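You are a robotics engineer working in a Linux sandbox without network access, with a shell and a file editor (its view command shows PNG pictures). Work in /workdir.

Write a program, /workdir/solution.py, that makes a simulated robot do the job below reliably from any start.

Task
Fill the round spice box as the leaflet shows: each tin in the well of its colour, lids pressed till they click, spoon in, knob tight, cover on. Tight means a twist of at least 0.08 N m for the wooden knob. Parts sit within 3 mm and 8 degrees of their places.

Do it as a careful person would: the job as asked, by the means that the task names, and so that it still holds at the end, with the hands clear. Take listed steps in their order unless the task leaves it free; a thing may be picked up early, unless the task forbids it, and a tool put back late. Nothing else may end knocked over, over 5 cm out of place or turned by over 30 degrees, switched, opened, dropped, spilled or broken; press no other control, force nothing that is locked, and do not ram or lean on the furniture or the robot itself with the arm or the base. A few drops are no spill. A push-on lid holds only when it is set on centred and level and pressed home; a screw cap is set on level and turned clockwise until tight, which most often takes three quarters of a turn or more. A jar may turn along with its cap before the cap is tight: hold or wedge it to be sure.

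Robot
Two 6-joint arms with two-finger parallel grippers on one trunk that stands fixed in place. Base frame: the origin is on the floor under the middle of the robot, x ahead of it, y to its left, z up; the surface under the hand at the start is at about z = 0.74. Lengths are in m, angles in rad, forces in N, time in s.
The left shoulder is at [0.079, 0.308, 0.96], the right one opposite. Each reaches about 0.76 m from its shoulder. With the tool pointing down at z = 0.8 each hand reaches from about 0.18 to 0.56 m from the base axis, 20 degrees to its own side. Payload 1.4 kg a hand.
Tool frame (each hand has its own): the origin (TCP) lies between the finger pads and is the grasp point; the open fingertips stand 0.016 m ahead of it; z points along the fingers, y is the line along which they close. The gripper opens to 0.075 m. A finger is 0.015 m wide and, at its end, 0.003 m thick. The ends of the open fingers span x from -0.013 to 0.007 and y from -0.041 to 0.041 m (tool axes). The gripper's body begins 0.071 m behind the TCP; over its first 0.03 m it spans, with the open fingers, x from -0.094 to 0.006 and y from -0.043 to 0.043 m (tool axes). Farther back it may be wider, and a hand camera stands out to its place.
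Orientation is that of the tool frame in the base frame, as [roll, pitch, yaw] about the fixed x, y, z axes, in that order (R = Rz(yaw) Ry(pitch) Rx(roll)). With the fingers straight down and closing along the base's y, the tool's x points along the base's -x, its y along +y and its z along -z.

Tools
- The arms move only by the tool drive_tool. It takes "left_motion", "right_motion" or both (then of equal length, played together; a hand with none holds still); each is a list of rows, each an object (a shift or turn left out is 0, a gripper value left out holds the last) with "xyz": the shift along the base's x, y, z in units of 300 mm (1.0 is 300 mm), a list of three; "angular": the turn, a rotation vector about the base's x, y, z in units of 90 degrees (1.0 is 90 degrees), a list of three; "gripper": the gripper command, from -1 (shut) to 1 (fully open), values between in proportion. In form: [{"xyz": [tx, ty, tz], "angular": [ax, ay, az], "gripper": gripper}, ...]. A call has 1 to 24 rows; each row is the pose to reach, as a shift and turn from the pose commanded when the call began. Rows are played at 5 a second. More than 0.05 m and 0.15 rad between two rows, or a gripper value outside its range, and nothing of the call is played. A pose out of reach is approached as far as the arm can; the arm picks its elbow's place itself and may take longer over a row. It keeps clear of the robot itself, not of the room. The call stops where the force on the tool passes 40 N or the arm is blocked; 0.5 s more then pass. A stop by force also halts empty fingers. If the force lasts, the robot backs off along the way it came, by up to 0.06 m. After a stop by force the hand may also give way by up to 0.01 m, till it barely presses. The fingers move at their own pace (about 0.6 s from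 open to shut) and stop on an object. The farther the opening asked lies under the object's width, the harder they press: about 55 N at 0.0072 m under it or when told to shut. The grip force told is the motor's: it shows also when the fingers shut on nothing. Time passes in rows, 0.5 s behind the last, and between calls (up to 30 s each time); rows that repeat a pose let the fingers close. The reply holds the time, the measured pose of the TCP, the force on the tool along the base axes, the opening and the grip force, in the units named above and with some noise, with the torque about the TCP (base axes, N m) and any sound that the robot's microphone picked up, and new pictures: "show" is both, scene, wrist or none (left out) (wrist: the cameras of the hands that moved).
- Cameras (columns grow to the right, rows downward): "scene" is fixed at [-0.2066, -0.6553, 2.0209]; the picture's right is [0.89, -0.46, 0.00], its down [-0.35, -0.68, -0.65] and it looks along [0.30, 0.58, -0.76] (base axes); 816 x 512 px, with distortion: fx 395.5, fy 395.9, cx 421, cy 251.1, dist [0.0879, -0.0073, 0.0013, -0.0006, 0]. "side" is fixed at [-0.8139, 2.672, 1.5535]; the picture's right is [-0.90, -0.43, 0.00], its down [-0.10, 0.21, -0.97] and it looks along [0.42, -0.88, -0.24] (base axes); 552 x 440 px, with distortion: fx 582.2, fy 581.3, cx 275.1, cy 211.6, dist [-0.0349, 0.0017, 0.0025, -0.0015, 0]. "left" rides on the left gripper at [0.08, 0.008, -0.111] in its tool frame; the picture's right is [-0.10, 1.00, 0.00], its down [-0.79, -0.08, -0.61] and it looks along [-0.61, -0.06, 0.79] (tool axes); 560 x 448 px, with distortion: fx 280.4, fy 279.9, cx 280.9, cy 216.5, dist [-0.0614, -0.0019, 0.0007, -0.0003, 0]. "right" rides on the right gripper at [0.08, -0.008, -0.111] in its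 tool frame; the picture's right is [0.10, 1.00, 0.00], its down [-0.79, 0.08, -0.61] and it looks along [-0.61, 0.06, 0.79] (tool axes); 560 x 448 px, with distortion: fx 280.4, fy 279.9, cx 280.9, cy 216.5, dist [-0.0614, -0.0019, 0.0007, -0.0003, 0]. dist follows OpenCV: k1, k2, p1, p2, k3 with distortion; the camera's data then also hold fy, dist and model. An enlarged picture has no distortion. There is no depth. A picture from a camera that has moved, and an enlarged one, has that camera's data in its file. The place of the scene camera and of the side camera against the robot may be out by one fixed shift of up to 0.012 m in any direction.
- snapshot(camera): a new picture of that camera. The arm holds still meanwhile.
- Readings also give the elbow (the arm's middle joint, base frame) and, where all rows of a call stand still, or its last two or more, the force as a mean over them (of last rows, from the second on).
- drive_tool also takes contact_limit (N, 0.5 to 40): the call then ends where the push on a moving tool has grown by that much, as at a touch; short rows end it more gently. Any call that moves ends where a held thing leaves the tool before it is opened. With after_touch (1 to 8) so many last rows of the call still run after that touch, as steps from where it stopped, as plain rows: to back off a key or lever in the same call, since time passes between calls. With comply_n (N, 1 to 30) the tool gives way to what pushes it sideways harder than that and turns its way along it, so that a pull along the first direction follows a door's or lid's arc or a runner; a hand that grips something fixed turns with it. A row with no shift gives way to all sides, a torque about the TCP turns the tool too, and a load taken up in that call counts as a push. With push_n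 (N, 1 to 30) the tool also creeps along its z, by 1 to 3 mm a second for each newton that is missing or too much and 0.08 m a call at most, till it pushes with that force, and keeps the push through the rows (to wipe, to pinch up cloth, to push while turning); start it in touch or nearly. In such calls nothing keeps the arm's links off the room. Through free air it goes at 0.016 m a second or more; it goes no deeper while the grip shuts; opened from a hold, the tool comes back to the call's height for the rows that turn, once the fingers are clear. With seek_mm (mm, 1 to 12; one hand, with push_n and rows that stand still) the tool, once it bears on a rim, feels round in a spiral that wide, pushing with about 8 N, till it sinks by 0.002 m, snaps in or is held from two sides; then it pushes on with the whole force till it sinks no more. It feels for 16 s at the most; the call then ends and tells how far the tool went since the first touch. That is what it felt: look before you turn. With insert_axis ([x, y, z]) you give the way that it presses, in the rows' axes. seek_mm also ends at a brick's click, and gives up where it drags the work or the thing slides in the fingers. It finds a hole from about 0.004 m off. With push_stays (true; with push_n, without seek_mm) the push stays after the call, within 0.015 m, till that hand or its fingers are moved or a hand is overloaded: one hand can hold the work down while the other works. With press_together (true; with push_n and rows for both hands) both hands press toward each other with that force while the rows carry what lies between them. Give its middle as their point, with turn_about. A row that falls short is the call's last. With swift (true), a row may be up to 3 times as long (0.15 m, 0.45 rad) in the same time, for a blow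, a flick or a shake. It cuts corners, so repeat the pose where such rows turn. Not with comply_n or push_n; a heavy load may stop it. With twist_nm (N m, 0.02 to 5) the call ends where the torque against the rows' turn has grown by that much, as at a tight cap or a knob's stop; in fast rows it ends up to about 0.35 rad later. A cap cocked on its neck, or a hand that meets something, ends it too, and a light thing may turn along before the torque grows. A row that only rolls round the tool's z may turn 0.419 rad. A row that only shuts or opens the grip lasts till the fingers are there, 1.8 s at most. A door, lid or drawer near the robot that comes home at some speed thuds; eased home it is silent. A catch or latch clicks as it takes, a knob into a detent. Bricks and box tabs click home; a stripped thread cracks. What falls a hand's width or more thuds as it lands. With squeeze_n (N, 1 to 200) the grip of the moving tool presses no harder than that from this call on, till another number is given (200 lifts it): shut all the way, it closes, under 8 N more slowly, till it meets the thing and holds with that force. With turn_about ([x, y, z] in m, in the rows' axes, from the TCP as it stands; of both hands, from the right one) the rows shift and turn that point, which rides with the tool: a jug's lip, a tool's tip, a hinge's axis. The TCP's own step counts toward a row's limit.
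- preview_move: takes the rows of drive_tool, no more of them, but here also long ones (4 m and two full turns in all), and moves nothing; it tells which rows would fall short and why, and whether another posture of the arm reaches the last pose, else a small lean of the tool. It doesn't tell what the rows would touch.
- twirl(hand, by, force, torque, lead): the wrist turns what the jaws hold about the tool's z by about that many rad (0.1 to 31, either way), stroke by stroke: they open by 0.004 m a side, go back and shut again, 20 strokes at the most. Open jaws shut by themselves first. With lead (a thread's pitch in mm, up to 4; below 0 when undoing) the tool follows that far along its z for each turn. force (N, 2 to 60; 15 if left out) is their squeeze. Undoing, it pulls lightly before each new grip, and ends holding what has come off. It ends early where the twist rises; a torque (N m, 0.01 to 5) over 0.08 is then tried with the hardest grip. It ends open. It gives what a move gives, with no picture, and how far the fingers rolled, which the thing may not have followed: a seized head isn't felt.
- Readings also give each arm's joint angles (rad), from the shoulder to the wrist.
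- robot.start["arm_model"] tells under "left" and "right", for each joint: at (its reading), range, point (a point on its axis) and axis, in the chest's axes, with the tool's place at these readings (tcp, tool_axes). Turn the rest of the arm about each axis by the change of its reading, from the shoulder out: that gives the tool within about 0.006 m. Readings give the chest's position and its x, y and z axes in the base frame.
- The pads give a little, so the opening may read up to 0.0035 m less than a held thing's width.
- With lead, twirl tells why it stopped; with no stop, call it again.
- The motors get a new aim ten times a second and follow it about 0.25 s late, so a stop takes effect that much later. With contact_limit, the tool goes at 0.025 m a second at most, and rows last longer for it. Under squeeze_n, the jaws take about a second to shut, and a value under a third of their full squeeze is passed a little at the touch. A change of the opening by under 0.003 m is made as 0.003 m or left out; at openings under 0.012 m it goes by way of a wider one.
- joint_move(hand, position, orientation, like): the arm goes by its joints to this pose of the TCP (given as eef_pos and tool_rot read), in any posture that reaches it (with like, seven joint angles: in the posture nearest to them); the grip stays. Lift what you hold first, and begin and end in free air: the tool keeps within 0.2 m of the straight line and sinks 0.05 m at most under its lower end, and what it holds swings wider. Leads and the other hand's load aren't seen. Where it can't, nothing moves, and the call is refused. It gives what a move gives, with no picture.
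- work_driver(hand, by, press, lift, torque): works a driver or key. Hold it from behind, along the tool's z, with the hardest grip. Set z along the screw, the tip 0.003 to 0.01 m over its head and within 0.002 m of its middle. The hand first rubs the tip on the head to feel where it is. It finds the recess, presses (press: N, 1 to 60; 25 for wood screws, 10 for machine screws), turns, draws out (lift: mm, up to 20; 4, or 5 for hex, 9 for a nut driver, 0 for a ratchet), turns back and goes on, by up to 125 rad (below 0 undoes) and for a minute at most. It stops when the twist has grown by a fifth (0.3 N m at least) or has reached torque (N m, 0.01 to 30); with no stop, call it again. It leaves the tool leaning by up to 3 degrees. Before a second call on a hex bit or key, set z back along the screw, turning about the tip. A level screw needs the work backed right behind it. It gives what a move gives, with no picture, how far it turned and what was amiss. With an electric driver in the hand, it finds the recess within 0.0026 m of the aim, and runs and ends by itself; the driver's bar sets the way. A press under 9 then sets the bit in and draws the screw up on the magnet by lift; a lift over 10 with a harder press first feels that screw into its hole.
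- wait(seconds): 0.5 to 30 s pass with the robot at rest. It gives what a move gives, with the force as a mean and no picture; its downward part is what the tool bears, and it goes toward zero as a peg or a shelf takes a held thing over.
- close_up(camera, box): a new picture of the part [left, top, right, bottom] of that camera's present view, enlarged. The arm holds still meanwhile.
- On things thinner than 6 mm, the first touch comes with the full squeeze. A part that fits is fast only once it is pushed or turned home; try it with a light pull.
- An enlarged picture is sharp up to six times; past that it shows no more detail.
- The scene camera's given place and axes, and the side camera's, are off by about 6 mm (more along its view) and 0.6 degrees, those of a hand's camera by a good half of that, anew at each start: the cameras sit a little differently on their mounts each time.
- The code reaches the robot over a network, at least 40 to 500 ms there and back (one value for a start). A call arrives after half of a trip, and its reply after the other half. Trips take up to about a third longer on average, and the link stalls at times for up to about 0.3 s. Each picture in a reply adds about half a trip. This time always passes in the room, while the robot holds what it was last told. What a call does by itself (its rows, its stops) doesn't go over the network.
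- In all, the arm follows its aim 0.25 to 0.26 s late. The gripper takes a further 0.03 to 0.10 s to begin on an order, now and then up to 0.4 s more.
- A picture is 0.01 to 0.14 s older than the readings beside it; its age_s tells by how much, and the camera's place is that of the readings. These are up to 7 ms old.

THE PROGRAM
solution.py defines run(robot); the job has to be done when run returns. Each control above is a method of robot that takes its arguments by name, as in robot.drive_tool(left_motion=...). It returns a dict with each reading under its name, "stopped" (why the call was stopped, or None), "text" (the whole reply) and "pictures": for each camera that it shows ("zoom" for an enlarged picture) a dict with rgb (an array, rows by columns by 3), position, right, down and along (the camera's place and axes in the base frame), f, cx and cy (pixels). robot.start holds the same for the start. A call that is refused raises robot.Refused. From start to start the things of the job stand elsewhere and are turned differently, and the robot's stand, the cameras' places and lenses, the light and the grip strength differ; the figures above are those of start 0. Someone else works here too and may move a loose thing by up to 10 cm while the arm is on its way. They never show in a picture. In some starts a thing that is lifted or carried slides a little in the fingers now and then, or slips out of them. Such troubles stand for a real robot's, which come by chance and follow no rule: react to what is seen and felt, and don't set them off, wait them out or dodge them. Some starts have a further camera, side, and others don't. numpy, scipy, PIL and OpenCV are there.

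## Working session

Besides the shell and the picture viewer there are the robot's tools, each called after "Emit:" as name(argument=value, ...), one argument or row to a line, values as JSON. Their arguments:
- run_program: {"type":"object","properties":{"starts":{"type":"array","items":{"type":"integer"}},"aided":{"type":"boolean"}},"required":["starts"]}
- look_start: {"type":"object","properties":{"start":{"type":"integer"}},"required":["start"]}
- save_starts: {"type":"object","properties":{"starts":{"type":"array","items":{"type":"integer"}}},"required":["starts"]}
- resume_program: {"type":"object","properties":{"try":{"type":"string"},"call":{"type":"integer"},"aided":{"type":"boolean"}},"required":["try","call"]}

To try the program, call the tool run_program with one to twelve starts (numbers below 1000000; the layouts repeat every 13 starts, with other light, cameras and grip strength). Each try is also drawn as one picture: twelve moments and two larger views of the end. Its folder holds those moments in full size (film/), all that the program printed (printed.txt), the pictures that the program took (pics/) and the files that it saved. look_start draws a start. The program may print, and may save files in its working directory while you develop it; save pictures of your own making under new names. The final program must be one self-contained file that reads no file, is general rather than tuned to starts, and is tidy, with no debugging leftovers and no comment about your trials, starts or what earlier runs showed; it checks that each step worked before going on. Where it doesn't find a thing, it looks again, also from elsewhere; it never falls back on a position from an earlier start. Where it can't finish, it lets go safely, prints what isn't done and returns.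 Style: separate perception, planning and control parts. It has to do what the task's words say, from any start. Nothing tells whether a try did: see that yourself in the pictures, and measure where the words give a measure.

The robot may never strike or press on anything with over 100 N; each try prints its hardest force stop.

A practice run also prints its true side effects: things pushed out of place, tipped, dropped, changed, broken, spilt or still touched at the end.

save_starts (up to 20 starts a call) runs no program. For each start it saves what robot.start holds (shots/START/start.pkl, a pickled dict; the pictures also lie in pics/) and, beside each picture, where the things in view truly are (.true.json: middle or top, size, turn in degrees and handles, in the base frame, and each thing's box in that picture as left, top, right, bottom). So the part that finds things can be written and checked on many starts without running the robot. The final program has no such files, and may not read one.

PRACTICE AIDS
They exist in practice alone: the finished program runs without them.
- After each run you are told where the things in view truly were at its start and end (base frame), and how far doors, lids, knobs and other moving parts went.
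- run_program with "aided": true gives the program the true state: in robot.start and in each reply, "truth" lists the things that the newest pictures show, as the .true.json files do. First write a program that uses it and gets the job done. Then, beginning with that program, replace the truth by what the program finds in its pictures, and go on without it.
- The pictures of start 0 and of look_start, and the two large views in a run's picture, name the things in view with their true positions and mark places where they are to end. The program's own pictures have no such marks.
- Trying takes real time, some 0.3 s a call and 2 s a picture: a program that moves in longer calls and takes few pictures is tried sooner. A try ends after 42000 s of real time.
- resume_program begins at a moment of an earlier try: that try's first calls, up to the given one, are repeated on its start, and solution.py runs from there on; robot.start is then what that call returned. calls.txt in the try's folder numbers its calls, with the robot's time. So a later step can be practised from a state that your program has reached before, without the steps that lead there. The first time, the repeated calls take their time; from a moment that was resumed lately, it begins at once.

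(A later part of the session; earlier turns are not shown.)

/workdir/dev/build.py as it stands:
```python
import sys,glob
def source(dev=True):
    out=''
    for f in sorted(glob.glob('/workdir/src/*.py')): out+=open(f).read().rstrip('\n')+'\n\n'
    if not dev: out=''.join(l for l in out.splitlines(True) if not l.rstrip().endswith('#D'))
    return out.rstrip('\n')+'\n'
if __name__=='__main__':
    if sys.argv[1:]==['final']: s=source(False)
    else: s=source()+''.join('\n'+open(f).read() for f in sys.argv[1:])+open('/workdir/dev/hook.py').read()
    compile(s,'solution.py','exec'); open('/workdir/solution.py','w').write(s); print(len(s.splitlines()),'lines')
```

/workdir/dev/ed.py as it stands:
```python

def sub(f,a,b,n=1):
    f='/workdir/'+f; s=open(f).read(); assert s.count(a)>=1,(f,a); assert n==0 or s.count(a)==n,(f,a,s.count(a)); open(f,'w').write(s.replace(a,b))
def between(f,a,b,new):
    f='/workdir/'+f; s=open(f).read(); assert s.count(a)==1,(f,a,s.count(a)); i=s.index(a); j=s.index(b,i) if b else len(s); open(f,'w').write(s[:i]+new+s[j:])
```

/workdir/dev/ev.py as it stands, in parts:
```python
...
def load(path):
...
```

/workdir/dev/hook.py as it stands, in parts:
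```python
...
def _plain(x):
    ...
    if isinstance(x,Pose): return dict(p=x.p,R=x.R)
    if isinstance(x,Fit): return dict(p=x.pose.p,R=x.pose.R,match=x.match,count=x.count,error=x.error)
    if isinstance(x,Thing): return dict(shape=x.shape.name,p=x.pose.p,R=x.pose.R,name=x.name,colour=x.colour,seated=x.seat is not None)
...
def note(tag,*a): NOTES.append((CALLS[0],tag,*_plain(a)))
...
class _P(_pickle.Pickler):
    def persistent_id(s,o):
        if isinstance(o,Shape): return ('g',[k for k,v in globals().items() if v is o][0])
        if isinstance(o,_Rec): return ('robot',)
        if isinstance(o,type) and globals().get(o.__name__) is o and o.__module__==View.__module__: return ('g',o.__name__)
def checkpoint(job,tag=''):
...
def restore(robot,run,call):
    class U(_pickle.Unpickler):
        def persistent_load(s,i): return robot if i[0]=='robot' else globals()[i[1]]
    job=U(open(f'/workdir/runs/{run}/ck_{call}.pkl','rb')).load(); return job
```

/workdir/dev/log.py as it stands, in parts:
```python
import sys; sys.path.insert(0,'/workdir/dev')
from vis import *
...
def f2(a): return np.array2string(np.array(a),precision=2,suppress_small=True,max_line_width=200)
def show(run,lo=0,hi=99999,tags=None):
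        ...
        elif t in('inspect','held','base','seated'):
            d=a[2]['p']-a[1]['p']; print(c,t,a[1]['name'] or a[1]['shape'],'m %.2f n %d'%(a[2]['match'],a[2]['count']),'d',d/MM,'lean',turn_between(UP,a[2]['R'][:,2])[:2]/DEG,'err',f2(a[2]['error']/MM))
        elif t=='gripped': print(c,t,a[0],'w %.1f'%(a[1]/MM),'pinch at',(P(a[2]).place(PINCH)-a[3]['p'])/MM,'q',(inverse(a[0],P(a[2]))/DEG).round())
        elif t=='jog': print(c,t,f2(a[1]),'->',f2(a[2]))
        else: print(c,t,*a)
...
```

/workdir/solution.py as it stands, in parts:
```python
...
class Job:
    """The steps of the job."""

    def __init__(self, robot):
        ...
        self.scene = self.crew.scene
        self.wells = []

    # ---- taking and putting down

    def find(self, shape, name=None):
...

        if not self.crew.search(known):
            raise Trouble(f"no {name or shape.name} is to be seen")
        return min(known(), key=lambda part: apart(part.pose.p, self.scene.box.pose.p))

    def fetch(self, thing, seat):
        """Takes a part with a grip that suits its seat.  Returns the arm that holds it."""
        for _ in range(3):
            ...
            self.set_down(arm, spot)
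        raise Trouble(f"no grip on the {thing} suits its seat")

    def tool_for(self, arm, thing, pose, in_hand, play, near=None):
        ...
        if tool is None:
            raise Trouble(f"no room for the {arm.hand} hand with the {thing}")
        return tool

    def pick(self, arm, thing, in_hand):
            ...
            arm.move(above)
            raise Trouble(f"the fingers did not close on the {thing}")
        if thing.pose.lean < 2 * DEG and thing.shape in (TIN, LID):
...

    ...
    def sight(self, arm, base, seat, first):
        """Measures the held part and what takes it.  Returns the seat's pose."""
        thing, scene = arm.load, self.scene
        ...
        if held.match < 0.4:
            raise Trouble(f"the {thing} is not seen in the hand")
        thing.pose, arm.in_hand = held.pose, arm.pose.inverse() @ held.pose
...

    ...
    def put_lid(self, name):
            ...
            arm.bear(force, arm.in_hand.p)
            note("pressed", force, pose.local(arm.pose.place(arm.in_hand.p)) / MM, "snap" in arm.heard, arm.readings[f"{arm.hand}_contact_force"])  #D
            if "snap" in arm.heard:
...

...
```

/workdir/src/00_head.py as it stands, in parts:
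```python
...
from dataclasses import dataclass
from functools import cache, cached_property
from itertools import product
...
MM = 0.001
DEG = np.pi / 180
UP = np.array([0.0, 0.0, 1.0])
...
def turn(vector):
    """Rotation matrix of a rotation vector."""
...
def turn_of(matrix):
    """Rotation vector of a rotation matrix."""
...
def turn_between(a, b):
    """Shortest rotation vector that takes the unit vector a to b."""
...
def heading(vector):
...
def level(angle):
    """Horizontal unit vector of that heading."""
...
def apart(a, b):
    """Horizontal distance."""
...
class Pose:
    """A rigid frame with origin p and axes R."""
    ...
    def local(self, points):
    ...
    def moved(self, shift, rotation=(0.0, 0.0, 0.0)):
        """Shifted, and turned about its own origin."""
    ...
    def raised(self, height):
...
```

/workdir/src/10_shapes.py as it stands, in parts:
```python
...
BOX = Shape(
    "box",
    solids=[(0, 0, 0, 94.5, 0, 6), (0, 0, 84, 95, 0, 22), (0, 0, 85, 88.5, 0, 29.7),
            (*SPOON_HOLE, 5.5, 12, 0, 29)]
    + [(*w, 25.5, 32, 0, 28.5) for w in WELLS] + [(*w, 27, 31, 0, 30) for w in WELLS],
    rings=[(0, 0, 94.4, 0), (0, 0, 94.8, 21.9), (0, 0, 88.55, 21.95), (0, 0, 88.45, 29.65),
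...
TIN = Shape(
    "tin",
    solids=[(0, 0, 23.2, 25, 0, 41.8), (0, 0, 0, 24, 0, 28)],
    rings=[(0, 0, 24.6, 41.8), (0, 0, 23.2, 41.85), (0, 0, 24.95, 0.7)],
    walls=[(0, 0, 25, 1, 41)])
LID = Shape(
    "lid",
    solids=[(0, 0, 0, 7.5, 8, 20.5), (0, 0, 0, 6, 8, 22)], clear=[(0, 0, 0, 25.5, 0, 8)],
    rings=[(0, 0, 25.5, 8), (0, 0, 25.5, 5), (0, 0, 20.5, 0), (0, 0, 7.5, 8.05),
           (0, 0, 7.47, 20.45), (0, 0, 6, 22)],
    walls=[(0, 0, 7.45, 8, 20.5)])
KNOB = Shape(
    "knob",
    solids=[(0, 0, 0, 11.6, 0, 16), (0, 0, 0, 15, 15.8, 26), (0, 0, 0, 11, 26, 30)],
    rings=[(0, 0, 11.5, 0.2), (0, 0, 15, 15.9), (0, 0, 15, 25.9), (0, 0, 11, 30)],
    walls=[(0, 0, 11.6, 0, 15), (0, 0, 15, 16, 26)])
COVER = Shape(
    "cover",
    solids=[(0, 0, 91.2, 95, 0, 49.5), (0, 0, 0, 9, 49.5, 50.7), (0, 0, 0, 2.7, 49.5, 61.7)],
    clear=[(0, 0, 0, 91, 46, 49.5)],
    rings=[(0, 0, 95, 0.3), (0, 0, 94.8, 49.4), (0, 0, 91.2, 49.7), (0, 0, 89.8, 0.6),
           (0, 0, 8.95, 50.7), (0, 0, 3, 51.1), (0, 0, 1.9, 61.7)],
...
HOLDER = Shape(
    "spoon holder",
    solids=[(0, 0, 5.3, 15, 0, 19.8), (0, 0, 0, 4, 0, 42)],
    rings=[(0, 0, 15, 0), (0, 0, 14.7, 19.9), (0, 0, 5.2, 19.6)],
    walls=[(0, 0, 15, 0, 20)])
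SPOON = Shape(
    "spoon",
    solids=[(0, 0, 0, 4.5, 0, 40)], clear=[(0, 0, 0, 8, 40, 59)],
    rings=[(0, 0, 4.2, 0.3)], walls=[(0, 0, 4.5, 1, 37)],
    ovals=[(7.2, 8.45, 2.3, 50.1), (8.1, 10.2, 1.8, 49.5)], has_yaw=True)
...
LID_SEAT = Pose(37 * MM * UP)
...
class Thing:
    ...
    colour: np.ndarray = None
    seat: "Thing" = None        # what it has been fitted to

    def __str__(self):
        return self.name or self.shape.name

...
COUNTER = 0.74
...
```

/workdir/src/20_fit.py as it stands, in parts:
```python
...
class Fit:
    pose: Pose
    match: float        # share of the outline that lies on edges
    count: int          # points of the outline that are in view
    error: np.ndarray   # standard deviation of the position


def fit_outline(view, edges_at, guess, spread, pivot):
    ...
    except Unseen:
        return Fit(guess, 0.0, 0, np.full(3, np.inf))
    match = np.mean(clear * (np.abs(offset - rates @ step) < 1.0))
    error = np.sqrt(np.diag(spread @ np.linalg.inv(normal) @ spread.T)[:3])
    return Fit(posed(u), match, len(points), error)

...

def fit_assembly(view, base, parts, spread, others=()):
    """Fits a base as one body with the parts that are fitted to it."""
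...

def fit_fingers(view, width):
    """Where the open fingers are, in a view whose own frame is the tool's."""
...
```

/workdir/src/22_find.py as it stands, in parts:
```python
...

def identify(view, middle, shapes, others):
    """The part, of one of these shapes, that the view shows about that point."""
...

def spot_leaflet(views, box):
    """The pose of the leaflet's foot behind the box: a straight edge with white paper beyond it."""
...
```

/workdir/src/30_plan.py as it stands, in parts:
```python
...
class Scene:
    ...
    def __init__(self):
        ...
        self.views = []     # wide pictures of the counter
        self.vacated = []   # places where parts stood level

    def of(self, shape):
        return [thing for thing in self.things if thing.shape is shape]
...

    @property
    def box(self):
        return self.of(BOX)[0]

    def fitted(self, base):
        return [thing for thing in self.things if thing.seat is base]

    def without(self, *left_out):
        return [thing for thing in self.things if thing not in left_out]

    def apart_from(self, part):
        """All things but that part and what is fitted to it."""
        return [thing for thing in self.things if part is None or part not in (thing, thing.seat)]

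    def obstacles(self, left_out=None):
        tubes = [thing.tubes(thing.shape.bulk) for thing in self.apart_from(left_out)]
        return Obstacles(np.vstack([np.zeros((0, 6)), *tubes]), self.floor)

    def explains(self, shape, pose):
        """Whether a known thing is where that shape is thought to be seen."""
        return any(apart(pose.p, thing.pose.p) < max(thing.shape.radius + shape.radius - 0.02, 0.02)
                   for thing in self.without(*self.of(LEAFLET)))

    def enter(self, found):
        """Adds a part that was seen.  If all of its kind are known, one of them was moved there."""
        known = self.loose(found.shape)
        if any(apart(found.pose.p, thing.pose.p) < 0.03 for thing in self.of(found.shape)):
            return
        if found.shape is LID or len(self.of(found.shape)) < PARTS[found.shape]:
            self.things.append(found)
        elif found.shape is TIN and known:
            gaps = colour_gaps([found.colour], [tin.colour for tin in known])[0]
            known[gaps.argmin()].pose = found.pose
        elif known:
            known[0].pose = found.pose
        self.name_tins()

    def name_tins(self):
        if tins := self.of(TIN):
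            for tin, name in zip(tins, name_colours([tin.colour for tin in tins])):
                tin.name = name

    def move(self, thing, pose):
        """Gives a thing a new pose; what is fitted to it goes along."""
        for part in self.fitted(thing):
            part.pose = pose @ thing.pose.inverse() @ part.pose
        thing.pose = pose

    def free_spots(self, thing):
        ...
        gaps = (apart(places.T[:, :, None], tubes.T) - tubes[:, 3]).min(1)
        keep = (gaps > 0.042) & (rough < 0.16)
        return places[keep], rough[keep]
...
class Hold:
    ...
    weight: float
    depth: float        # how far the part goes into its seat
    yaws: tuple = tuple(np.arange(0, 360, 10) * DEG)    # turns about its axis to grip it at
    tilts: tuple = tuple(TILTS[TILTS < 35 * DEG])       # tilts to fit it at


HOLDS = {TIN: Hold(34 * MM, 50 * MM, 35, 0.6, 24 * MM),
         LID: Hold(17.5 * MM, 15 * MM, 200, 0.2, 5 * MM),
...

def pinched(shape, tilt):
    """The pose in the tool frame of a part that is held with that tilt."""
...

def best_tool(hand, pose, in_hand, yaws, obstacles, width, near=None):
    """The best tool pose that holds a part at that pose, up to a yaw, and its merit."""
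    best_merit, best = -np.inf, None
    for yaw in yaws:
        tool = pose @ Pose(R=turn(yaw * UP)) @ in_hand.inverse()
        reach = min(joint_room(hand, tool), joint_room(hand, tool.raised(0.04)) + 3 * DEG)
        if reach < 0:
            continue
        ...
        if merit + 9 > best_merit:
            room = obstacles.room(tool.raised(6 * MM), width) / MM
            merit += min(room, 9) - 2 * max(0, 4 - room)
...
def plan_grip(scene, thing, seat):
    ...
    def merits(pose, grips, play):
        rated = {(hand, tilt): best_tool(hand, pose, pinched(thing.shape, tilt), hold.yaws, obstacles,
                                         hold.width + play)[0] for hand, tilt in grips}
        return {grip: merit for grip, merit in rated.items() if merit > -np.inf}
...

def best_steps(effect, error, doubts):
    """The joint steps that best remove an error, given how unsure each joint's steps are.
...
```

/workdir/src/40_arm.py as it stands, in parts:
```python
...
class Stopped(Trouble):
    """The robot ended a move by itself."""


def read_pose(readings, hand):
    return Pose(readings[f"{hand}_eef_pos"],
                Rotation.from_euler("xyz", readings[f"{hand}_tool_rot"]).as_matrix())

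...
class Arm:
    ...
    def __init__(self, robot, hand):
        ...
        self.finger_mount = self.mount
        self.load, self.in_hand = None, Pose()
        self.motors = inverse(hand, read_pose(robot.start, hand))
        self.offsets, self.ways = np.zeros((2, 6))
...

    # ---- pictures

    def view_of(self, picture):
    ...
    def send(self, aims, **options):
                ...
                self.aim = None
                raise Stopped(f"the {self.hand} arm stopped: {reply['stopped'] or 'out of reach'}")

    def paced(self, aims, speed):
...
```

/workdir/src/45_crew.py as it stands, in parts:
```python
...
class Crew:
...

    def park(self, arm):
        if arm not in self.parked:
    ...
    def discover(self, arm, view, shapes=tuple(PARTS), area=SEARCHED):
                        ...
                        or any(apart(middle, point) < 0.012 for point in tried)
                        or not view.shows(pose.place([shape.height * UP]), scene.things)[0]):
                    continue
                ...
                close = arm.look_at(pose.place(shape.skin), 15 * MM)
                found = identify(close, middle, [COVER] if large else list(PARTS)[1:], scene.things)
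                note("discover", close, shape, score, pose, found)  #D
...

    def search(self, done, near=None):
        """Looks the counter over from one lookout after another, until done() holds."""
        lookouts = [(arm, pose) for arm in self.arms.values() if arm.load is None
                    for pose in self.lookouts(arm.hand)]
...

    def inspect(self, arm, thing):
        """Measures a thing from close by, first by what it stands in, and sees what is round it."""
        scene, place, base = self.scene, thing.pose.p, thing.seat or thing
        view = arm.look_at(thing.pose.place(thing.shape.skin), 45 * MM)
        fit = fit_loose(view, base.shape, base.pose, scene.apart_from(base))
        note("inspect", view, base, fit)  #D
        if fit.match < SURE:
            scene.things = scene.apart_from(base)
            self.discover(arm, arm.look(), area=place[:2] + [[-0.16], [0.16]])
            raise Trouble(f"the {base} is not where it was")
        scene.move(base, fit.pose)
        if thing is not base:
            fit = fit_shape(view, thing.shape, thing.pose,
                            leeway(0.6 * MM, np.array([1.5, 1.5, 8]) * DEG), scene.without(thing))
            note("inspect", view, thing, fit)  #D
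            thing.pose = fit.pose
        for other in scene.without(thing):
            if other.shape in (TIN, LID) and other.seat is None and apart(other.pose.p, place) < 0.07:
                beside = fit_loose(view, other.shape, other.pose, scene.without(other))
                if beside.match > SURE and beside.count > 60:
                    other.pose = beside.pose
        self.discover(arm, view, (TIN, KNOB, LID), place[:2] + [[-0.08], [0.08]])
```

```bash
cd /workdir && cat > /tmp/e.py <<'E'
import sys; sys.path.insert(0,'/workdir/dev')
from ed import *
f='src/10_shapes.py'
sub(f,'''    seat: "Thing" = None        # what it has been fitted to
''','''    seat: "Thing" = None        # what it has been fitted to
    lost: bool = False          # it is no longer where it was believed to be
''')
f='src/20_fit.py'
between(f,'def fit_assembly(','def fit_fingers(','''def fit_assembly(view, base, parts, guess, spread, others=()):
    """Fits a base as one body with the parts that are fitted to it."""
    members = [Thing(thing.shape, guess @ base.pose.inverse() @ thing.pose) for thing in (base, *parts)]
    pieces = [outline(view, thing.shape, thing.pose, [*others, *(set(members) - {thing})])
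              for thing in members]
    points, along = (np.vstack(piece) for piece in zip(*pieces))
    points, along = guess.local(points), along @ guess.R
    if not base.shape.has_yaw:
        spread = without_spin(spread, guess.axis)
    return fit_outline(view, lambda pose: (pose.place(points), along @ pose.R.T), guess, spread,
                       guess.place(base.shape.height * UP))


''')
f='src/22_find.py'
sub(f,'''def spot_leaflet(''','''def spot_moved(view, base, parts, others):
    """The best fit of a box or cover, with its parts, within a hand's width of where it was."""
    area = base.pose.p[:2] + [[-0.12], [0.12]]
    yaws = (0, -9, 9, -18, 18, -27, 27) if base.shape.has_yaw else (0,)
    fits = [fit_assembly(view, base, parts, pose.moved(0, yaw * DEG * UP), leeway(6 * MM, 3 * DEG), others)
            for _, pose in scan(view, base.shape, base.pose.p[2], 3, base.pose.yaw, area)[:2]
            for yaw in yaws]
    return max(fits, key=lambda fit: fit.match * (fit.count > 150), default=Fit(base.pose))


def spot_leaflet(''')
f='src/20_fit.py'
sub(f,'''    match: float        # share of the outline that lies on edges
    count: int          # points of the outline that are in view
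    error: np.ndarray   # standard deviation of the position
''','''    match: float = 0.0      # share of the outline that lies on edges
    count: int = 0          # points of the outline that are in view
''')
sub(f,"Fit(guess, 0.0, 0, np.full(3, np.inf))","Fit(guess)")
sub(f,'''    error = np.sqrt(np.diag(spread @ np.linalg.inv(normal) @ spread.T)[:3])
    return Fit(posed(u), match, len(points), error)''','''    return Fit(posed(u), match, len(points))''')
sub('dev/hook.py',',error=x.error','')
sub('dev/log.py',''','err',f2(a[2]['error']/MM))''',')')

f='src/30_plan.py'
between(f,'    def of(self, shape):','    def obstacles(self','''    def without(self, *left_out):
        """The things whose place is known, but for these."""
        return [thing for thing in self.things
                if thing not in left_out and not (thing.seat or thing).lost]

    def apart_from(self, part):
        return self.without() if part is None else self.without(part, *self.fitted(part))

    def of(self, shape):
        return [thing for thing in self.without() if thing.shape is shape]

    def loose(self, shape):
        return [thing for thing in self.of(shape) if thing.seat is None]

    def fitted(self, base):
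        return [thing for thing in self.things if thing.seat is base]

    @property
    def box(self):
        return self.things[0]

''')
between(f,'    def enter(self, found):','    def move(self','''    def enter(self, found):
        """Adds a part that was seen, or takes it for a known one that was moved there."""
        if any(apart(found.pose.p, thing.pose.p) < 0.03 for thing in self.of(found.shape)):
            return
        kind = [thing for thing in self.things if thing.shape is found.shape]
        movable = [thing for thing in kind if thing.seat is None]
        if found.shape is LID or len(kind) < PARTS[found.shape]:
            self.things.append(found)
            if found.shape is TIN:
                for tin, name in zip(kind + [found], name_colours([t.colour for t in kind + [found]])):
                    tin.name = name
        elif found.shape is TIN and movable:
            gaps = colour_gaps([found.colour], [tin.colour for tin in movable])[0]
            self.move(movable[gaps.argmin()], found.pose)
        elif movable:
            self.move(movable[0], found.pose)

    def lose(self, thing):
        thing.lost, self.last_loss = True, thing.pose.p

''')
sub(f,"        thing.pose = pose\n","        thing.pose, thing.lost = pose, False\n")
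sub(f,"        self.vacated = []   # places where parts stood level\n","        self.vacated = []   # places where parts stood level\n        self.last_loss = None\n")
sub(f,'''    depth: float        # how far the part goes into its seat
''','''    depth: float        # how far the part goes into its seat
    hover: float        # how high over its seat it is brought first
''')
between(f,"HOLDS = {","def pinched(",'''HOLDS = {TIN: Hold(34 * MM, 50 * MM, 35, 0.6, 24 * MM, 48 * MM),
         LID: Hold(17.5 * MM, 15 * MM, 200, 0.2, 5 * MM, 29 * MM),
         SPOON: Hold(53 * MM, 16 * MM, 25, 0.0, 24 * MM, 48 * MM, yaws=(90 * DEG, 270 * DEG)),
         KNOB: Hold(21 * MM, 30 * MM, 200, 0.1, 11 * MM, 35 * MM, tilts=(0.0,)),
         COVER: Hold(72 * MM, 30 * MM, 200, 2.0, 8 * MM, 58 * MM)}


''')
sub(f,'''def best_tool(hand, pose, in_hand, yaws, obstacles, width, near=None):
    """The best tool pose that holds a part at that pose, up to a yaw, and its merit."""
    best_merit, best = -np.inf, None
    for yaw in yaws:
        tool = pose @ Pose(R=turn(yaw * UP)) @ in_hand.inverse()
        reach = min(joint_room(hand, tool), joint_room(hand, tool.raised(0.04)) + 3 * DEG)
''','''def best_tool(hand, hold, pose, in_hand, obstacles, play, near=None):
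    """The best tool pose that holds a part at that pose, up to a yaw, and its merit."""
    best_merit, best = -np.inf, None
    for yaw in hold.yaws:
        tool = pose @ Pose(R=turn(yaw * UP)) @ in_hand.inverse()
        reach = min(joint_room(hand, tool),
                    joint_room(hand, tool.raised(max(hold.hover, 0.04))) + 3 * DEG)
''')
sub(f,"obstacles.room(tool.raised(6 * MM), width) / MM","obstacles.room(tool.raised(6 * MM), hold.width + play) / MM")
sub(f,'''best_tool(hand, pose, pinched(thing.shape, tilt), hold.yaws, obstacles,
                                         hold.width + play)[0] for hand, tilt in grips}''','''best_tool(hand, hold, pose, pinched(thing.shape, tilt), obstacles, play)[0]
                 for hand, tilt in grips}''')

f='src/40_arm.py'
sub(f,'''    """The robot ended a move by itself."""
''','''    """The robot ended a move by itself."""


class Twisted(Stopped):
    """A turn met the twist that was asked for."""
''')
sub(f,"        self.load, self.in_hand = None, Pose()\n","        self.load = None\n        self.gripped = self.in_hand = Pose()    # the load in the tool frame: as taken, and as last seen\n")
sub(f,'''                raise Stopped(f"the {self.hand} arm stopped: {reply['stopped'] or 'out of reach'}")
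''','''                why = reply["stopped"] or "out of reach"
                raise (Twisted if "torque grew" in why else Stopped)(f"the {self.hand} arm: {why}")
''')
sub(f,'''    # ---- pictures
''','''    @property
    def is_empty(self):
        return self.width < 2.5 * MM

    # ---- pictures
''')

f='src/45_crew.py'
sub(f,"pose.place([shape.height * UP]), scene.things)","pose.place([shape.height * UP]), scene.without())")
sub(f,'''[COVER] if large else list(PARTS)[1:], scene.things)''','''[COVER] if large else list(PARTS)[1:], scene.without())''')
sub(f,'''    def search(self, done, near=None):
        """Looks the counter over from one lookout after another, until done() holds."""
''','''    def search(self, done):
        """Looks the counter over from one lookout after another, until done() holds."""
        near = self.scene.last_loss
''')
between(f,'''    def inspect(self, arm, thing):''',None,'''    def inspect(self, arm, thing):
        """Measures a thing from close by, first by what it stands in, and sees what is round it."""
        scene, place, base = self.scene, thing.pose.p, thing.seat or thing
        view = arm.look_at(base.pose.place(base.shape.skin), 45 * MM)
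        fit = fit_loose(view, base.shape, base.pose, scene.without(base))
        note("inspect", view, base, fit)  #D
        if fit.match < SURE:
            scene.lose(base)
            self.discover(arm, arm.look(), area=place[:2] + [[-0.16], [0.16]])
            raise Trouble(f"the {base} is not where it was")
        scene.move(base, fit.pose)
        if thing is not base:
            fit = fit_shape(view, thing.shape, thing.pose,
                            leeway(0.6 * MM, np.array([1.5, 1.5, 8]) * DEG), scene.without(thing))
            note("inspect", view, thing, fit)  #D
            thing.pose = fit.pose
        for other in scene.without(thing):
            if other.shape in (TIN, LID) and other.seat is None and apart(other.pose.p, place) < 0.07:
                beside = fit_loose(view, other.shape, other.pose, scene.without(other))
                if beside.match > SURE and beside.count > 60:
                    other.pose = beside.pose
        self.discover(arm, view, (TIN, KNOB, LID), place[:2] + [[-0.08], [0.08]])

    def measure(self, view, base, shift, unsure=()):
        """Measures the box or the cover with its parts; the unsure things only hide some of it."""
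        scene = self.scene
        parts = [part for part in scene.fitted(base) if part not in unsure]
        for spread in leeway(shift, shift / 0.25), leeway(0.7 * MM, 0.3 * DEG):
            fit = fit_assembly(view, base, parts, base.pose, spread, scene.without(base, *parts))
            note("base", view, base, fit, scene.without(base, *parts), parts)  #D
            if fit.match < 0.42:
                scene.lose(base)
                raise Trouble(f"the {base} is not where it was")
            scene.move(base, fit.pose)

    def relocate(self, base):
        """Finds the box or the cover again, from well above where it was."""
        scene = self.scene
        for arm in sorted(self.arms.values(), key=lambda arm: arm in self.parked):
            poses = list(viewpoints(arm.hand, base.pose.p, (0.36, 0.42), scene.obstacles(arm.load),
                                    asides=(0,) if arm.load is None else (-0.3, 0.3)))
            for pose in spread_out(arm.hand, poses, 3) if poses else ():
                arm.move(arm.pose.raised(max(0, pose.p[2] - 0.05 - arm.pose.p[2])))
                self.travel(arm, pose)
                if arm.load is not None:
                    scene.move(arm.load, arm.pose @ arm.in_hand)
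                view = arm.look()
                fit = spot_moved(view, base, scene.fitted(base), scene.without())
                note("base", view, base, fit, scene.without(), scene.fitted(base))  #D
                if fit.match > 0.5:
                    return scene.move(base, fit.pose)
        raise Trouble(f"the {base} is not to be seen")
''')
E
python /tmp/e.py
cat > src/50_job.py <<'E'
PRESSES = (12, 18, 24, 30, 35, 35)  # rising forces with which a lid is pressed until it clicks
TIGHT = 0.22                        # the twist that ends the knob's turning, well over what is asked
FILLING = (0, 1, 6, 2, 5, 3, 4)     # the order of the wells


class Job:
    """The steps of the job."""

    def __init__(self, robot):
        self.crew = Crew(robot)
        self.scene = self.crew.scene
        self.wells = []

    # ---- taking and putting down

    def find(self, shape, name=None):
        """A loose part of that kind, at best one that is held; it is searched for if none is known."""
        def known():
            return [part for part in self.scene.loose(shape) if name in (None, part.name)
                    and (shape is not TIN or self.scene.count(TIN) == PARTS[TIN])]

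        if not self.crew.search(known):
            raise Trouble(f"no {name or shape.name} is to be seen")
        return min(known(), key=lambda part: (self.crew.holder(part) is None,
                                              apart(part.pose.p, self.scene.box.pose.p)))

    def fetch(self, thing, seat):
        """Takes a part with a grip that suits its seat.  Returns the arm that holds it."""
        for _ in range(3):
            if arm := self.crew.holder(thing):
                return arm
            hand, tilt, spot = plan_grip(self.scene, thing, seat)
            note("plan", thing, hand, tilt / DEG, spot)  #D
            arm = self.crew.arms[hand]
            self.reach(arm, thing, pinched(thing.shape, tilt))
            self.close_on(arm, thing)
            self.scene.take_up(thing)
            arm.move(arm.pose.raised(28 * MM))
            if spot is not None:
                self.set_down(arm, spot)
        raise Trouble(f"no grip on the {thing} suits its seat")

    def tool_for(self, arm, thing, pose, in_hand, play, near=None):
        obstacles = self.scene.obstacles(thing)
        obstacles.floor = min(obstacles.floor, pose.p[2])
        tool = best_tool(arm.hand, HOLDS[thing.shape], pose, in_hand, obstacles, play, near)[1]
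        if tool is None:
            raise Trouble(f"no room for the {arm.hand} hand with the {thing}")
        return tool

    def reach(self, arm, thing, in_hand):
        """Brings the open fingers round a part."""
        hold = HOLDS[thing.shape]
        arm.open(hold.width + REACHING)
        grasp = self.tool_for(arm, thing, thing.pose, in_hand, REACHING)
        for _ in range(3):
            planned = grasp
            self.crew.travel(arm, grasp.raised(max(64 * MM - hold.height, 32 * MM)))
            self.crew.inspect(arm, thing)
            grasp = self.tool_for(arm, thing, thing.pose, in_hand, REACHING, planned)
            if np.linalg.norm(turn_of(grasp.R @ planned.R.T)) < 20 * DEG:
                break
        above = grasp.raised(24 * MM)
        arm.follow([line(arm.pose, above), line(above, grasp)], 0.06)
        arm.settle(grasp, PINCH, (2.5 * MM, 3 * DEG, 10 * DEG))

    def close_on(self, arm, thing):
        hold = HOLDS[thing.shape]
        arm.grip(0, hold.squeeze)
        note("gripped", arm.hand, arm.width, arm.pose, thing)  #D
        if abs(arm.width - hold.width + 1.5 * MM) > 3.5 * MM:
            arm.grip(hold.width + REACHING)
            raise Trouble(f"the fingers did not close on the {thing}")
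        in_hand = arm.pose.inverse() @ thing.pose
        in_hand.p[1] -= in_hand.place(hold.height * UP)[1]
        arm.load, arm.gripped, arm.in_hand = thing, in_hand, in_hand

    def release(self, arm, play):
        thing = arm.load
        arm.bear()
        self.scene.move(thing, arm.pose @ arm.in_hand)
        arm.load = None
        arm.grip(HOLDS[thing.shape].width + play)

    def set_down(self, arm, spot):
        thing = arm.load
        tool = self.tool_for(arm, thing, spot, arm.in_hand, REACHING)
        self.crew.travel(arm, tool.raised(18 * MM))
        arm.move(tool.raised(-11 * MM), 0.03, free=False)
        self.release(arm, REACHING)
        arm.move(arm.pose.raised(28 * MM))

    # ---- fitting

    def sight(self, arm, base, seat, shift):
        """Measures the held part and what takes it.  Returns the seat's pose."""
        thing, scene = arm.load, self.scene
        guess = arm.pose @ arm.gripped
        skins = [pose.place(thing.shape.skin) for pose in (guess, base.pose @ seat)]
        view = arm.look_at(np.vstack(skins), 30 * MM)
        scene.move(thing, guess)
        held = fit_held(view, thing, scene.without(thing))
        note("held", view, thing, held)  #D
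        if held.match < 0.45:
            raise Trouble(f"the {thing} is not seen in the hand")
        scene.move(thing, held.pose)
        arm.in_hand = arm.pose.inverse() @ held.pose
        if np.linalg.norm(held.pose.p - guess.p) > 3 * MM:
            arm.gripped = arm.in_hand
        self.crew.measure(view, base, shift)
        return base.pose @ seat

    def line_up(self, arm, base, seat):
        """Brings the held part just over its seat, and into the seat's mouth.  Returns the tool pose
        that takes it home."""
        thing, hold = arm.load, HOLDS[arm.load.shape]
        for _ in range(3):
            tool = self.tool_for(arm, thing, base.pose @ seat, arm.in_hand, RELEASING)
            self.crew.travel(arm, tool.raised(hold.hover), 0.2)
            planned = arm.in_hand
            pose = self.sight(arm, base, seat, 4 * MM)
            if np.linalg.norm(arm.in_hand.p - planned.p) < 4 * MM and arm.in_hand.axis @ planned.axis > 0.995:
                break

        def tool_over(height):
            held = arm.pose @ arm.in_hand
            R = pose.R if thing.shape.has_yaw else turn(turn_between(held.axis, pose.axis)) @ held.R
            return Pose(pose.place(height * UP), R) @ arm.in_hand.inverse()

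        for step in range(14):
            foot = arm.pose.place(arm.in_hand.p)
            gap = pose.local(foot)[2] - hold.depth
            tolerance = np.array([0.85 * MM, hold.lean, 6 * DEG]) * (1 + 0.1 * step)
            if not MM < gap < 12 * MM or apart(foot, pose.p) > 8 * MM:
                swing = jacobian(arm.hand, arm.joints, foot)[:3, 1]
                arm.move(tool_over(hold.depth).moved(5 * MM * swing / swing[2]), 0.04)
            elif arm.correct(tool_over(hold.depth), arm.in_hand.p, tolerance, dipping=True):
                arm.heard = ""
                arm.dip(gap + min(hold.depth, 7 * MM))
                note("dipped", pose.local(arm.pose.place(arm.in_hand.p)) / MM)  #D
                return tool_over(0)
            pose = self.sight(arm, base, seat, 1.5 * MM)
        raise Trouble(f"the {thing} could not be lined up")

    def leave_in(self, arm, base, seat):
        """Lets go of a part that was put in, and checks it against its seat."""
        thing, scene = arm.load, self.scene
        self.release(arm, RELEASING)
        arm.move(arm.pose.raised(28 * MM))
        scene.move(thing, base.pose @ seat)
        view = arm.look_at(thing.pose.place(thing.shape.skin), 40 * MM)
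        self.crew.measure(view, base, 2.5 * MM)
        scene.move(thing, base.pose @ seat)
        fit = fit_loose(view, thing.shape, thing.pose, scene.without(thing), 2 * MM)
        note("seated", view, thing, fit)  #D
        if not sits(fit, thing.pose):
            fit = fit_astray(view, thing, HOLDS[thing.shape].depth, scene.without(thing))
            note("seated", view, thing, fit)  #D
        if not sits(fit, thing.pose):
            scene.move(thing, fit.pose)
            if fit.match < SURE:
                scene.lose(thing)
            raise Trouble(f"the {thing} does not sit in its place")
        thing.seat = base

    def press(self, arm, forces):
        """Presses the held part down, ever harder until it clicks.  Tells whether it did."""
        for force in forces:
            if "snap" not in arm.heard:
                arm.bear(force, arm.in_hand.p)
                note("pressed", force, arm.heard, arm.readings[f"{arm.hand}_contact_force"])  #D
        return "snap" in arm.heard

    def screw(self, arm, cover, angle, force):
        """Turns the held knob clockwise, bearing down so that the cover stays.  Tells whether the
        twist grew to what is tight."""
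        stroke = spin(arm.hand, arm.pose, arm.pose.place(arm.in_hand.p), -angle,
                      self.scene.obstacles(cover))
        try:
            if len(stroke) > 1:
                arm.follow([stroke], 0.14, False, force, twist_nm=TIGHT)
        except Twisted:
            return True
        return False

    def wind_back(self, arm, knob, cover):
        """Lets go of the knob, turns the open hand back round it, and measures how high it stands."""
        scene = self.scene
        self.release(arm, 20 * MM)
        tool = Pose(knob.pose.p, turn((arm.pose.yaw + np.pi) * UP)) @ pinched(KNOB, 0).inverse()
        arm.follow([[arm.pose, *spin(arm.hand, tool, knob.pose.p, 4.5, scene.obstacles(cover))]], 0.14)
        view = arm.look()
        fit = fit_loose(view, KNOB, knob.pose, [], 3 * MM)
        knob.pose, knob.seat = fit.pose, None
        self.crew.measure(view, cover, 3 * MM)
        offset = (cover.pose @ KNOB_SEAT).local(knob.pose.p)
        note("knob", fit.match, offset / MM)  #D
        if fit.match < 0.5:
            scene.lose(knob)
        if knob.lost or np.hypot(*offset[:2]) > 3 * MM:
            raise Trouble("the knob is not on its stud")
        knob.seat = cover
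        return offset[2]

    # ---- the steps

    def look_round(self):
        self.wells = self.crew.calibrate()
        self.crew.survey()

    def put_tin(self, well):
        box, seat = self.scene.box, WELL_SEATS[well]
        arm = self.fetch(self.find(TIN, self.wells[well]), box.pose @ seat)
        arm.move(self.line_up(arm, box, seat).raised(-3 * MM), 0.04, free=False)
        self.leave_in(arm, box, seat)

    def put_lid(self, well):
        box, seat = self.scene.box, WELL_SEATS[well] @ LID_SEAT
        arm = self.fetch(self.find(LID), box.pose @ seat)
        self.line_up(arm, box, seat)
        if not self.press(arm, PRESSES):
            raise Trouble("the lid did not click")
        self.leave_in(arm, box, seat)

    def put_spoon(self):
        scene, box = self.scene, self.scene.box
        if not scene.count(SPOON):
            holder = self.find(HOLDER)
            scene.things.append(Thing(SPOON, Pose(holder.pose.p, SPOON_SEAT.R), seat=holder))
        if not self.crew.search(lambda: scene.of(SPOON)):
            raise Trouble("the spoon is not to be seen")
        arm = self.fetch(scene.of(SPOON)[0], box.pose @ SPOON_SEAT)
        arm.move(self.line_up(arm, box, SPOON_SEAT).raised(-1 * MM), 0.04, free=False)
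        self.leave_in(arm, box, SPOON_SEAT)

    def put_knob(self):
        scene, cover = self.scene, self.find(COVER)
        if scene.fitted(cover):
            knob, = scene.fitted(cover)
            arm = self.crew.arms[plan_grip(scene, knob, knob.pose)[0]]
            self.reach(arm, knob, pinched(KNOB, 0))
            self.close_on(arm, knob)
        else:
            knob = self.find(KNOB)
            arm = self.fetch(knob, cover.pose @ KNOB_SEAT)
            self.line_up(arm, cover, KNOB_SEAT)
            knob.seat = cover
        force = 7
        for _ in range(20):
            twisted = self.screw(arm, cover, 4.5, force)
            note("screw", twisted, force, arm.readings[f"{arm.hand}_moment"])  #D
            height = self.wind_back(arm, knob, cover)
            if twisted and height < 1.5 * MM:
                return arm.move(arm.pose.raised(28 * MM))
            if height < 0:
                force = min(force + 1.5, 12)
            self.close_on(arm, knob)
        raise Trouble("the knob does not get tight")

    def put_cover(self):
        box, cover = self.scene.box, self.find(COVER)
        arm = self.fetch(cover, box.pose @ COVER_SEAT)
        arm.move(self.line_up(arm, box, COVER_SEAT).raised(-2 * MM), 0.03, free=False)
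        self.press(arm, (8, 16))
        twisted = self.screw(arm, cover, 10 * DEG, 8)
        note("screw", twisted, 8, arm.readings[f"{arm.hand}_moment"])  #D
        self.leave_in(arm, box, COVER_SEAT)

    # ---- the whole

    def recover(self, keep):
        """Brings the working hand clear after a trouble.  It keeps its load, or else puts it down."""
        scene = self.scene
        for arm in self.crew.arms.values():
            if arm in self.crew.parked:
                continue
            arm.bear()
            if arm.load is not None and arm.is_empty:
                scene.move(arm.load, arm.pose @ arm.in_hand)
                scene.lose(arm.load)
                arm.load = None
            elif arm.load is not None and arm.load.seat is not None:
                self.release(arm, REACHING)
            self.crew.back_off(arm)
            if arm.load is not None and not keep:
                self.set_down(arm, resting_place(scene, arm.hand, arm.load, arm.in_hand))

    def attempt(self, step):
        """Does a step, with further tries if need be.  Tells whether it is done."""
        for tries_left in 3, 2, 1, 0:
            try:
                for base in self.scene.things:
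                    if base.lost and base.shape in (BOX, COVER):
                        self.crew.relocate(base)
                step()
                checkpoint(self)  #D
                return True
            except self.troubles as trouble:
                print(f"Trouble: {trouble}.")
                note("trouble", str(trouble))  #D
            try:
                self.recover(keep=tries_left % 2 == 1)
            except self.troubles as trouble:
                print(f"Trouble while recovering: {trouble}.")
                note("trouble", str(trouble))  #D
        return False

    def stages(self):
        """The steps by name, in stages; within a stage their order is free."""
        return [{"finding the parts": self.look_round},
                {f"the tin of well {well + 1}": partial(self.put_tin, well) for well in FILLING},
                {f"the lid of well {well + 1}": partial(self.put_lid, well) for well in FILLING},
                {"the spoon": self.put_spoon}, {"the knob": self.put_knob}, {"the cover": self.put_cover}]

    def work(self, stages):
        """Does the stages in their order.  Returns the names of the steps that are not done."""
        for k, stage in enumerate(stages):
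            for _ in range(2):
                stage = {name: step for name, step in stage.items() if not self.attempt(step)}
            if stage:
                return [name for rest in (stage, *stages[k + 1:]) for name in rest]
        return []

    def clear_hands(self):
        for arm in self.crew.arms.values():
            try:
                if arm.load is not None:
                    self.recover(keep=False)
                self.crew.park(arm)
            except self.troubles as trouble:
                print(f"Trouble while clearing the hands: {trouble}.")


def run(robot):
    job = Job(robot)
    undone = job.work(job.stages())
    job.clear_hands()
    print(f"Not done: {', '.join(undone)}." if undone else "The spice box is filled and covered.")
E
cat > /tmp/e.py <<'E'
import sys; sys.path.insert(0,'/workdir/dev')
from ed import *
sub('src/00_head.py',"from functools import cache, cached_property","from functools import cache, cached_property, partial")
sub('src/50_job.py',"        self.wells = []\n\n    # ---- taking","        self.wells = []     # the spice of each well\n        self.troubles = Trouble, robot.Refused\n\n    # ---- taking")
f='src/22_find.py'
sub(f,'''def identify(''','''def fit_held(view, thing, others):
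    """Fits a part between the fingers, where it may have slid or swung."""
    spread = leeway(np.array([2, 0.7, 2]) * MM, np.array([0.7, 4, 1]) * DEG, view.tool.R)
    best = Fit(thing.pose)
    for slide in 1, 3:
        if best.match < 0.65:
            fit = fit_shape(view, thing.shape, thing.pose, slide * spread, others)
            fit = fit_shape(view, thing.shape, fit.pose, spread / 3, others)
            best = fit if fit.match > 1.15 * best.match else best
    return best


def fit_astray(view, thing, depth, others):
    """Fits a part that may have stuck on its way into a seat of that depth."""
    fits = [fit_shape(view, thing.shape, thing.pose.raised(share * depth), leeway(4 * MM, 6 * DEG), others)
            for share in (0, 0.5, 1)]
    return fit_loose(view, thing.shape, max(fits, key=lambda fit: fit.match).pose, others, 2 * MM)


def sits(fit, seat):
    return (fit.match > 0.5 and np.linalg.norm(fit.pose.p - seat.p) < 2.6 * MM
            and fit.pose.axis @ seat.axis > np.cos(5 * DEG))


def identify(''')
f='src/30_plan.py'
sub(f,'''    def fitted(self, base):''','''    def count(self, shape):
        """How many of a kind have been seen, lost ones too."""
        return sum(thing.shape is shape for thing in self.things)

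    def fitted(self, base):''')
sub(f,'''    def move(self, thing, pose):''','''    def take_up(self, thing):
        if thing.pose.lean < 2 * DEG and thing.seat is None and thing.pose.p[2] < COUNTER + 15 * MM:
            self.vacated.append(thing.pose.p)
        thing.seat = None

    def move(self, thing, pose):''')
sub(f,"keep = (gaps > 0.042) & (rough < 0.16)","keep = (gaps > max(thing.shape.radius, 0.025) + 0.017) & (rough < 0.16)")
sub(f,'''    yaws: tuple = ''','''    lean: float = 2 * DEG   # how level it has to go in
    yaws: tuple = ''')
sub(f,"2.0, 8 * MM, 58 * MM)}","2.0, 8 * MM, 58 * MM, lean=1.2 * DEG)}")
sub(f,'''def best_steps(''','''def resting_place(scene, hand, thing, in_hand):
    """The nearest flat spot where that hand can put down what it holds."""
    places, rough = scene.free_spots(thing)
    obstacles = scene.obstacles(thing)
    for k in np.argsort(60 * rough + 16 * apart(places.T, thing.pose.p)):
        spot = Pose(places[k], turn(thing.pose.yaw * UP))
        if best_tool(hand, HOLDS[thing.shape], spot, in_hand, obstacles, REACHING)[0] > 3:
            return spot
    raise Trouble(f"no spot to put the {thing} down")


def best_steps(''')
f='src/45_crew.py'
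sub(f,'''    def park(self, arm):''','''    def back_off(self, arm):
        """Lifts a hand clear of what it is at, drawing it in if the arm is too short to go straight up."""
        inward = level(heading(ARM_BASE[arm.hand] - arm.pose.p))
        ways = [arm.pose.moved(35 * MM * UP + drawn * inward) for drawn in (0, 0.01, 0.02)]
        if arm.pose.p[2] < COUNTER + 0.15:
            arm.move(next((pose for pose in ways if joint_room(arm.hand, pose) > -5 * DEG), ways[-1]))

    def holder(self, thing):
        return next((arm for arm in self.arms.values() if arm.load is thing), None)

    def park(self, arm):''')
sub(f,'''    def measure(self, view, base, shift, unsure=()):
        """Measures the box or the cover with its parts; the unsure things only hide some of it."""
        scene = self.scene
        parts = [part for part in scene.fitted(base) if part not in unsure]
        for spread in leeway(shift, shift / 0.25), leeway(0.7 * MM, 0.3 * DEG):
            fit = fit_assembly(view, base, parts, base.pose, spread, scene.without(base, *parts))
            note("base", view, base, fit, scene.without(base, *parts), parts)  #D
''','''    def measure(self, view, base, shift):
        """Measures the box or the cover, with what is fitted to it."""
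        scene = self.scene
        for spread in leeway(shift, shift / 0.25), leeway(0.7 * MM, 0.3 * DEG):
            fit = fit_assembly(view, base, scene.fitted(base), base.pose, spread, scene.apart_from(base))
            note("base", view, base, fit, scene.apart_from(base), scene.fitted(base))  #D
''')
sub(f,'''                arm.move(arm.pose.raised(max(0, pose.p[2] - 0.05 - arm.pose.p[2])))
''','''                self.back_off(arm)
''')
f='dev/hook.py'
sub(f,"def persistent_id(s,o):\n","def persistent_id(s,o):\n        if isinstance(o,type) and o.__name__=='Refused': return ('refused',)\n")
sub(f,"return robot if i[0]=='robot' else","return robot if i[0]=='robot' else robot.Refused if i[0]=='refused' else")
E
python /tmp/e.py
cat > dev/x_rest.py <<'E'
def experiment(robot):
    job=restore(robot,'014_start0',286); job.troubles=Trouble,robot.Refused; job.scene.last_loss=None
    for a in job.crew.arms.values(): a.heard=''
    print([(str(t),str(t.seat)) for t in job.scene.things][:3])
    print(job.work(job.stages()[2:])); job.clear_hands()
E
python dev/build.py dev/x_rest.py; python - <<'E'
import sys; sys.path.insert(0,'/workdir/dev')
from lib import *
E
python -m pyflakes solution.py 2>/dev/null | head
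```

```text
1986 lines
```

```bash
cd /workdir && cat > /tmp/e.py <<'E'
import sys; sys.path.insert(0,'/workdir/dev')
from ed import *
f='src/50_job.py'
between(f,'''        view = arm.look()
        fit = fit_loose(view, KNOB''','''    # ---- the steps''','''        view = arm.look()
        fit = fit_loose(view, KNOB, knob.pose, [], 3 * MM)
        under = fit_loose(view, COVER, cover.pose, [knob], 3 * MM)
        offset = (under.pose @ KNOB_SEAT).local(fit.pose.p)
        note("knob", view, fit, under, offset / MM)  #D
        if under.match < 0.5:
            scene.lose(cover)
            raise Trouble("the cover is not where it was")
        cover.pose, knob.pose = under.pose, fit.pose
        if fit.match < 0.5 or np.hypot(*offset[:2]) > 3 * MM:
            knob.seat, knob.lost = None, fit.match < 0.5
            raise Trouble("the knob is not on its stud")
        return offset[2]

''')
sub(f,'''        for _ in range(3):
            if arm := self.crew.holder''','''        for _ in range(4):
            if arm := self.crew.holder''')
sub('dev/log.py',"        elif t=='jog'","        elif t=='knob': print(c,t,'%.2f %.2f'%(a[1]['match'],a[2]['match']),a[3])\n        elif t=='jog'")
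E
python /tmp/e.py; python dev/build.py dev/x_rest.py; python - <<'E'
import json,numpy as np
for k in range(13):
    T={}
    for c in ('scene','left','right','side'):
        try:
            for t in json.load(open(f'/workdir/shots/{k}/pics/000_{c}.true.json'))['things']: T[t['name']]=t['centre']
        except FileNotFoundError: pass
    d=lambda p:[round(float(np.hypot(p[0]-.06,p[1]-s)),3) for s in (.3,-.3)]
    print(k,*[(n[:6],T[n][:2],d(T[n])) for n in T if 'cover' in n or 'box' in n])
E
```

```text
1987 lines
0 ('round ', [0.454, -0.008], [0.5, 0.49]) ('glazed', [0.479, -0.245], [0.687, 0.423])
1 ('round ', [0.391, -0.058], [0.488, 0.41]) ('glazed', [0.429, -0.295], [0.7, 0.369])
2 ('round ', [0.531, -0.094], [0.614, 0.514]) ('glazed', [0.579, -0.345], [0.828, 0.521])
3 ('round ', [0.448, -0.088], [0.549, 0.442]) ('glazed', [0.481, -0.393], [0.811, 0.431])
4 ('round ', [0.435, 0.022], [0.467, 0.494]) ('glazed', [0.474, -0.229], [0.672, 0.42])
5 ('round ', [0.465, 0.037], [0.483, 0.527]) ('glazed', [0.46, -0.223], [0.658, 0.407])
6 ('round ', [0.449, -0.032], [0.511, 0.472]) ('glazed', [0.456, -0.357], [0.767, 0.4])
7 ('round ', [0.519, 0.055], [0.52, 0.58]) ('glazed', [0.517, -0.232], [0.701, 0.462])
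8 ('round ', [0.499, 0.009], [0.527, 0.537]) ('glazed', [0.532, -0.239], [0.716, 0.476])
9 ('round ', [0.482, 0.093], [0.47, 0.577]) ('glazed', [0.483, -0.156], [0.622, 0.447])
10 ('round ', [0.419, -0.042], [0.496, 0.442]) ('glazed', [0.418, -0.364], [0.754, 0.364])
11 ('round ', [0.457, -0.053], [0.531, 0.468]) ('glazed', [0.463, -0.298], [0.721, 0.403])
12 ('round ', [0.415, -0.099], [0.534, 0.408]) ('glazed', [0.427, -0.326], [0.726, 0.368])
```

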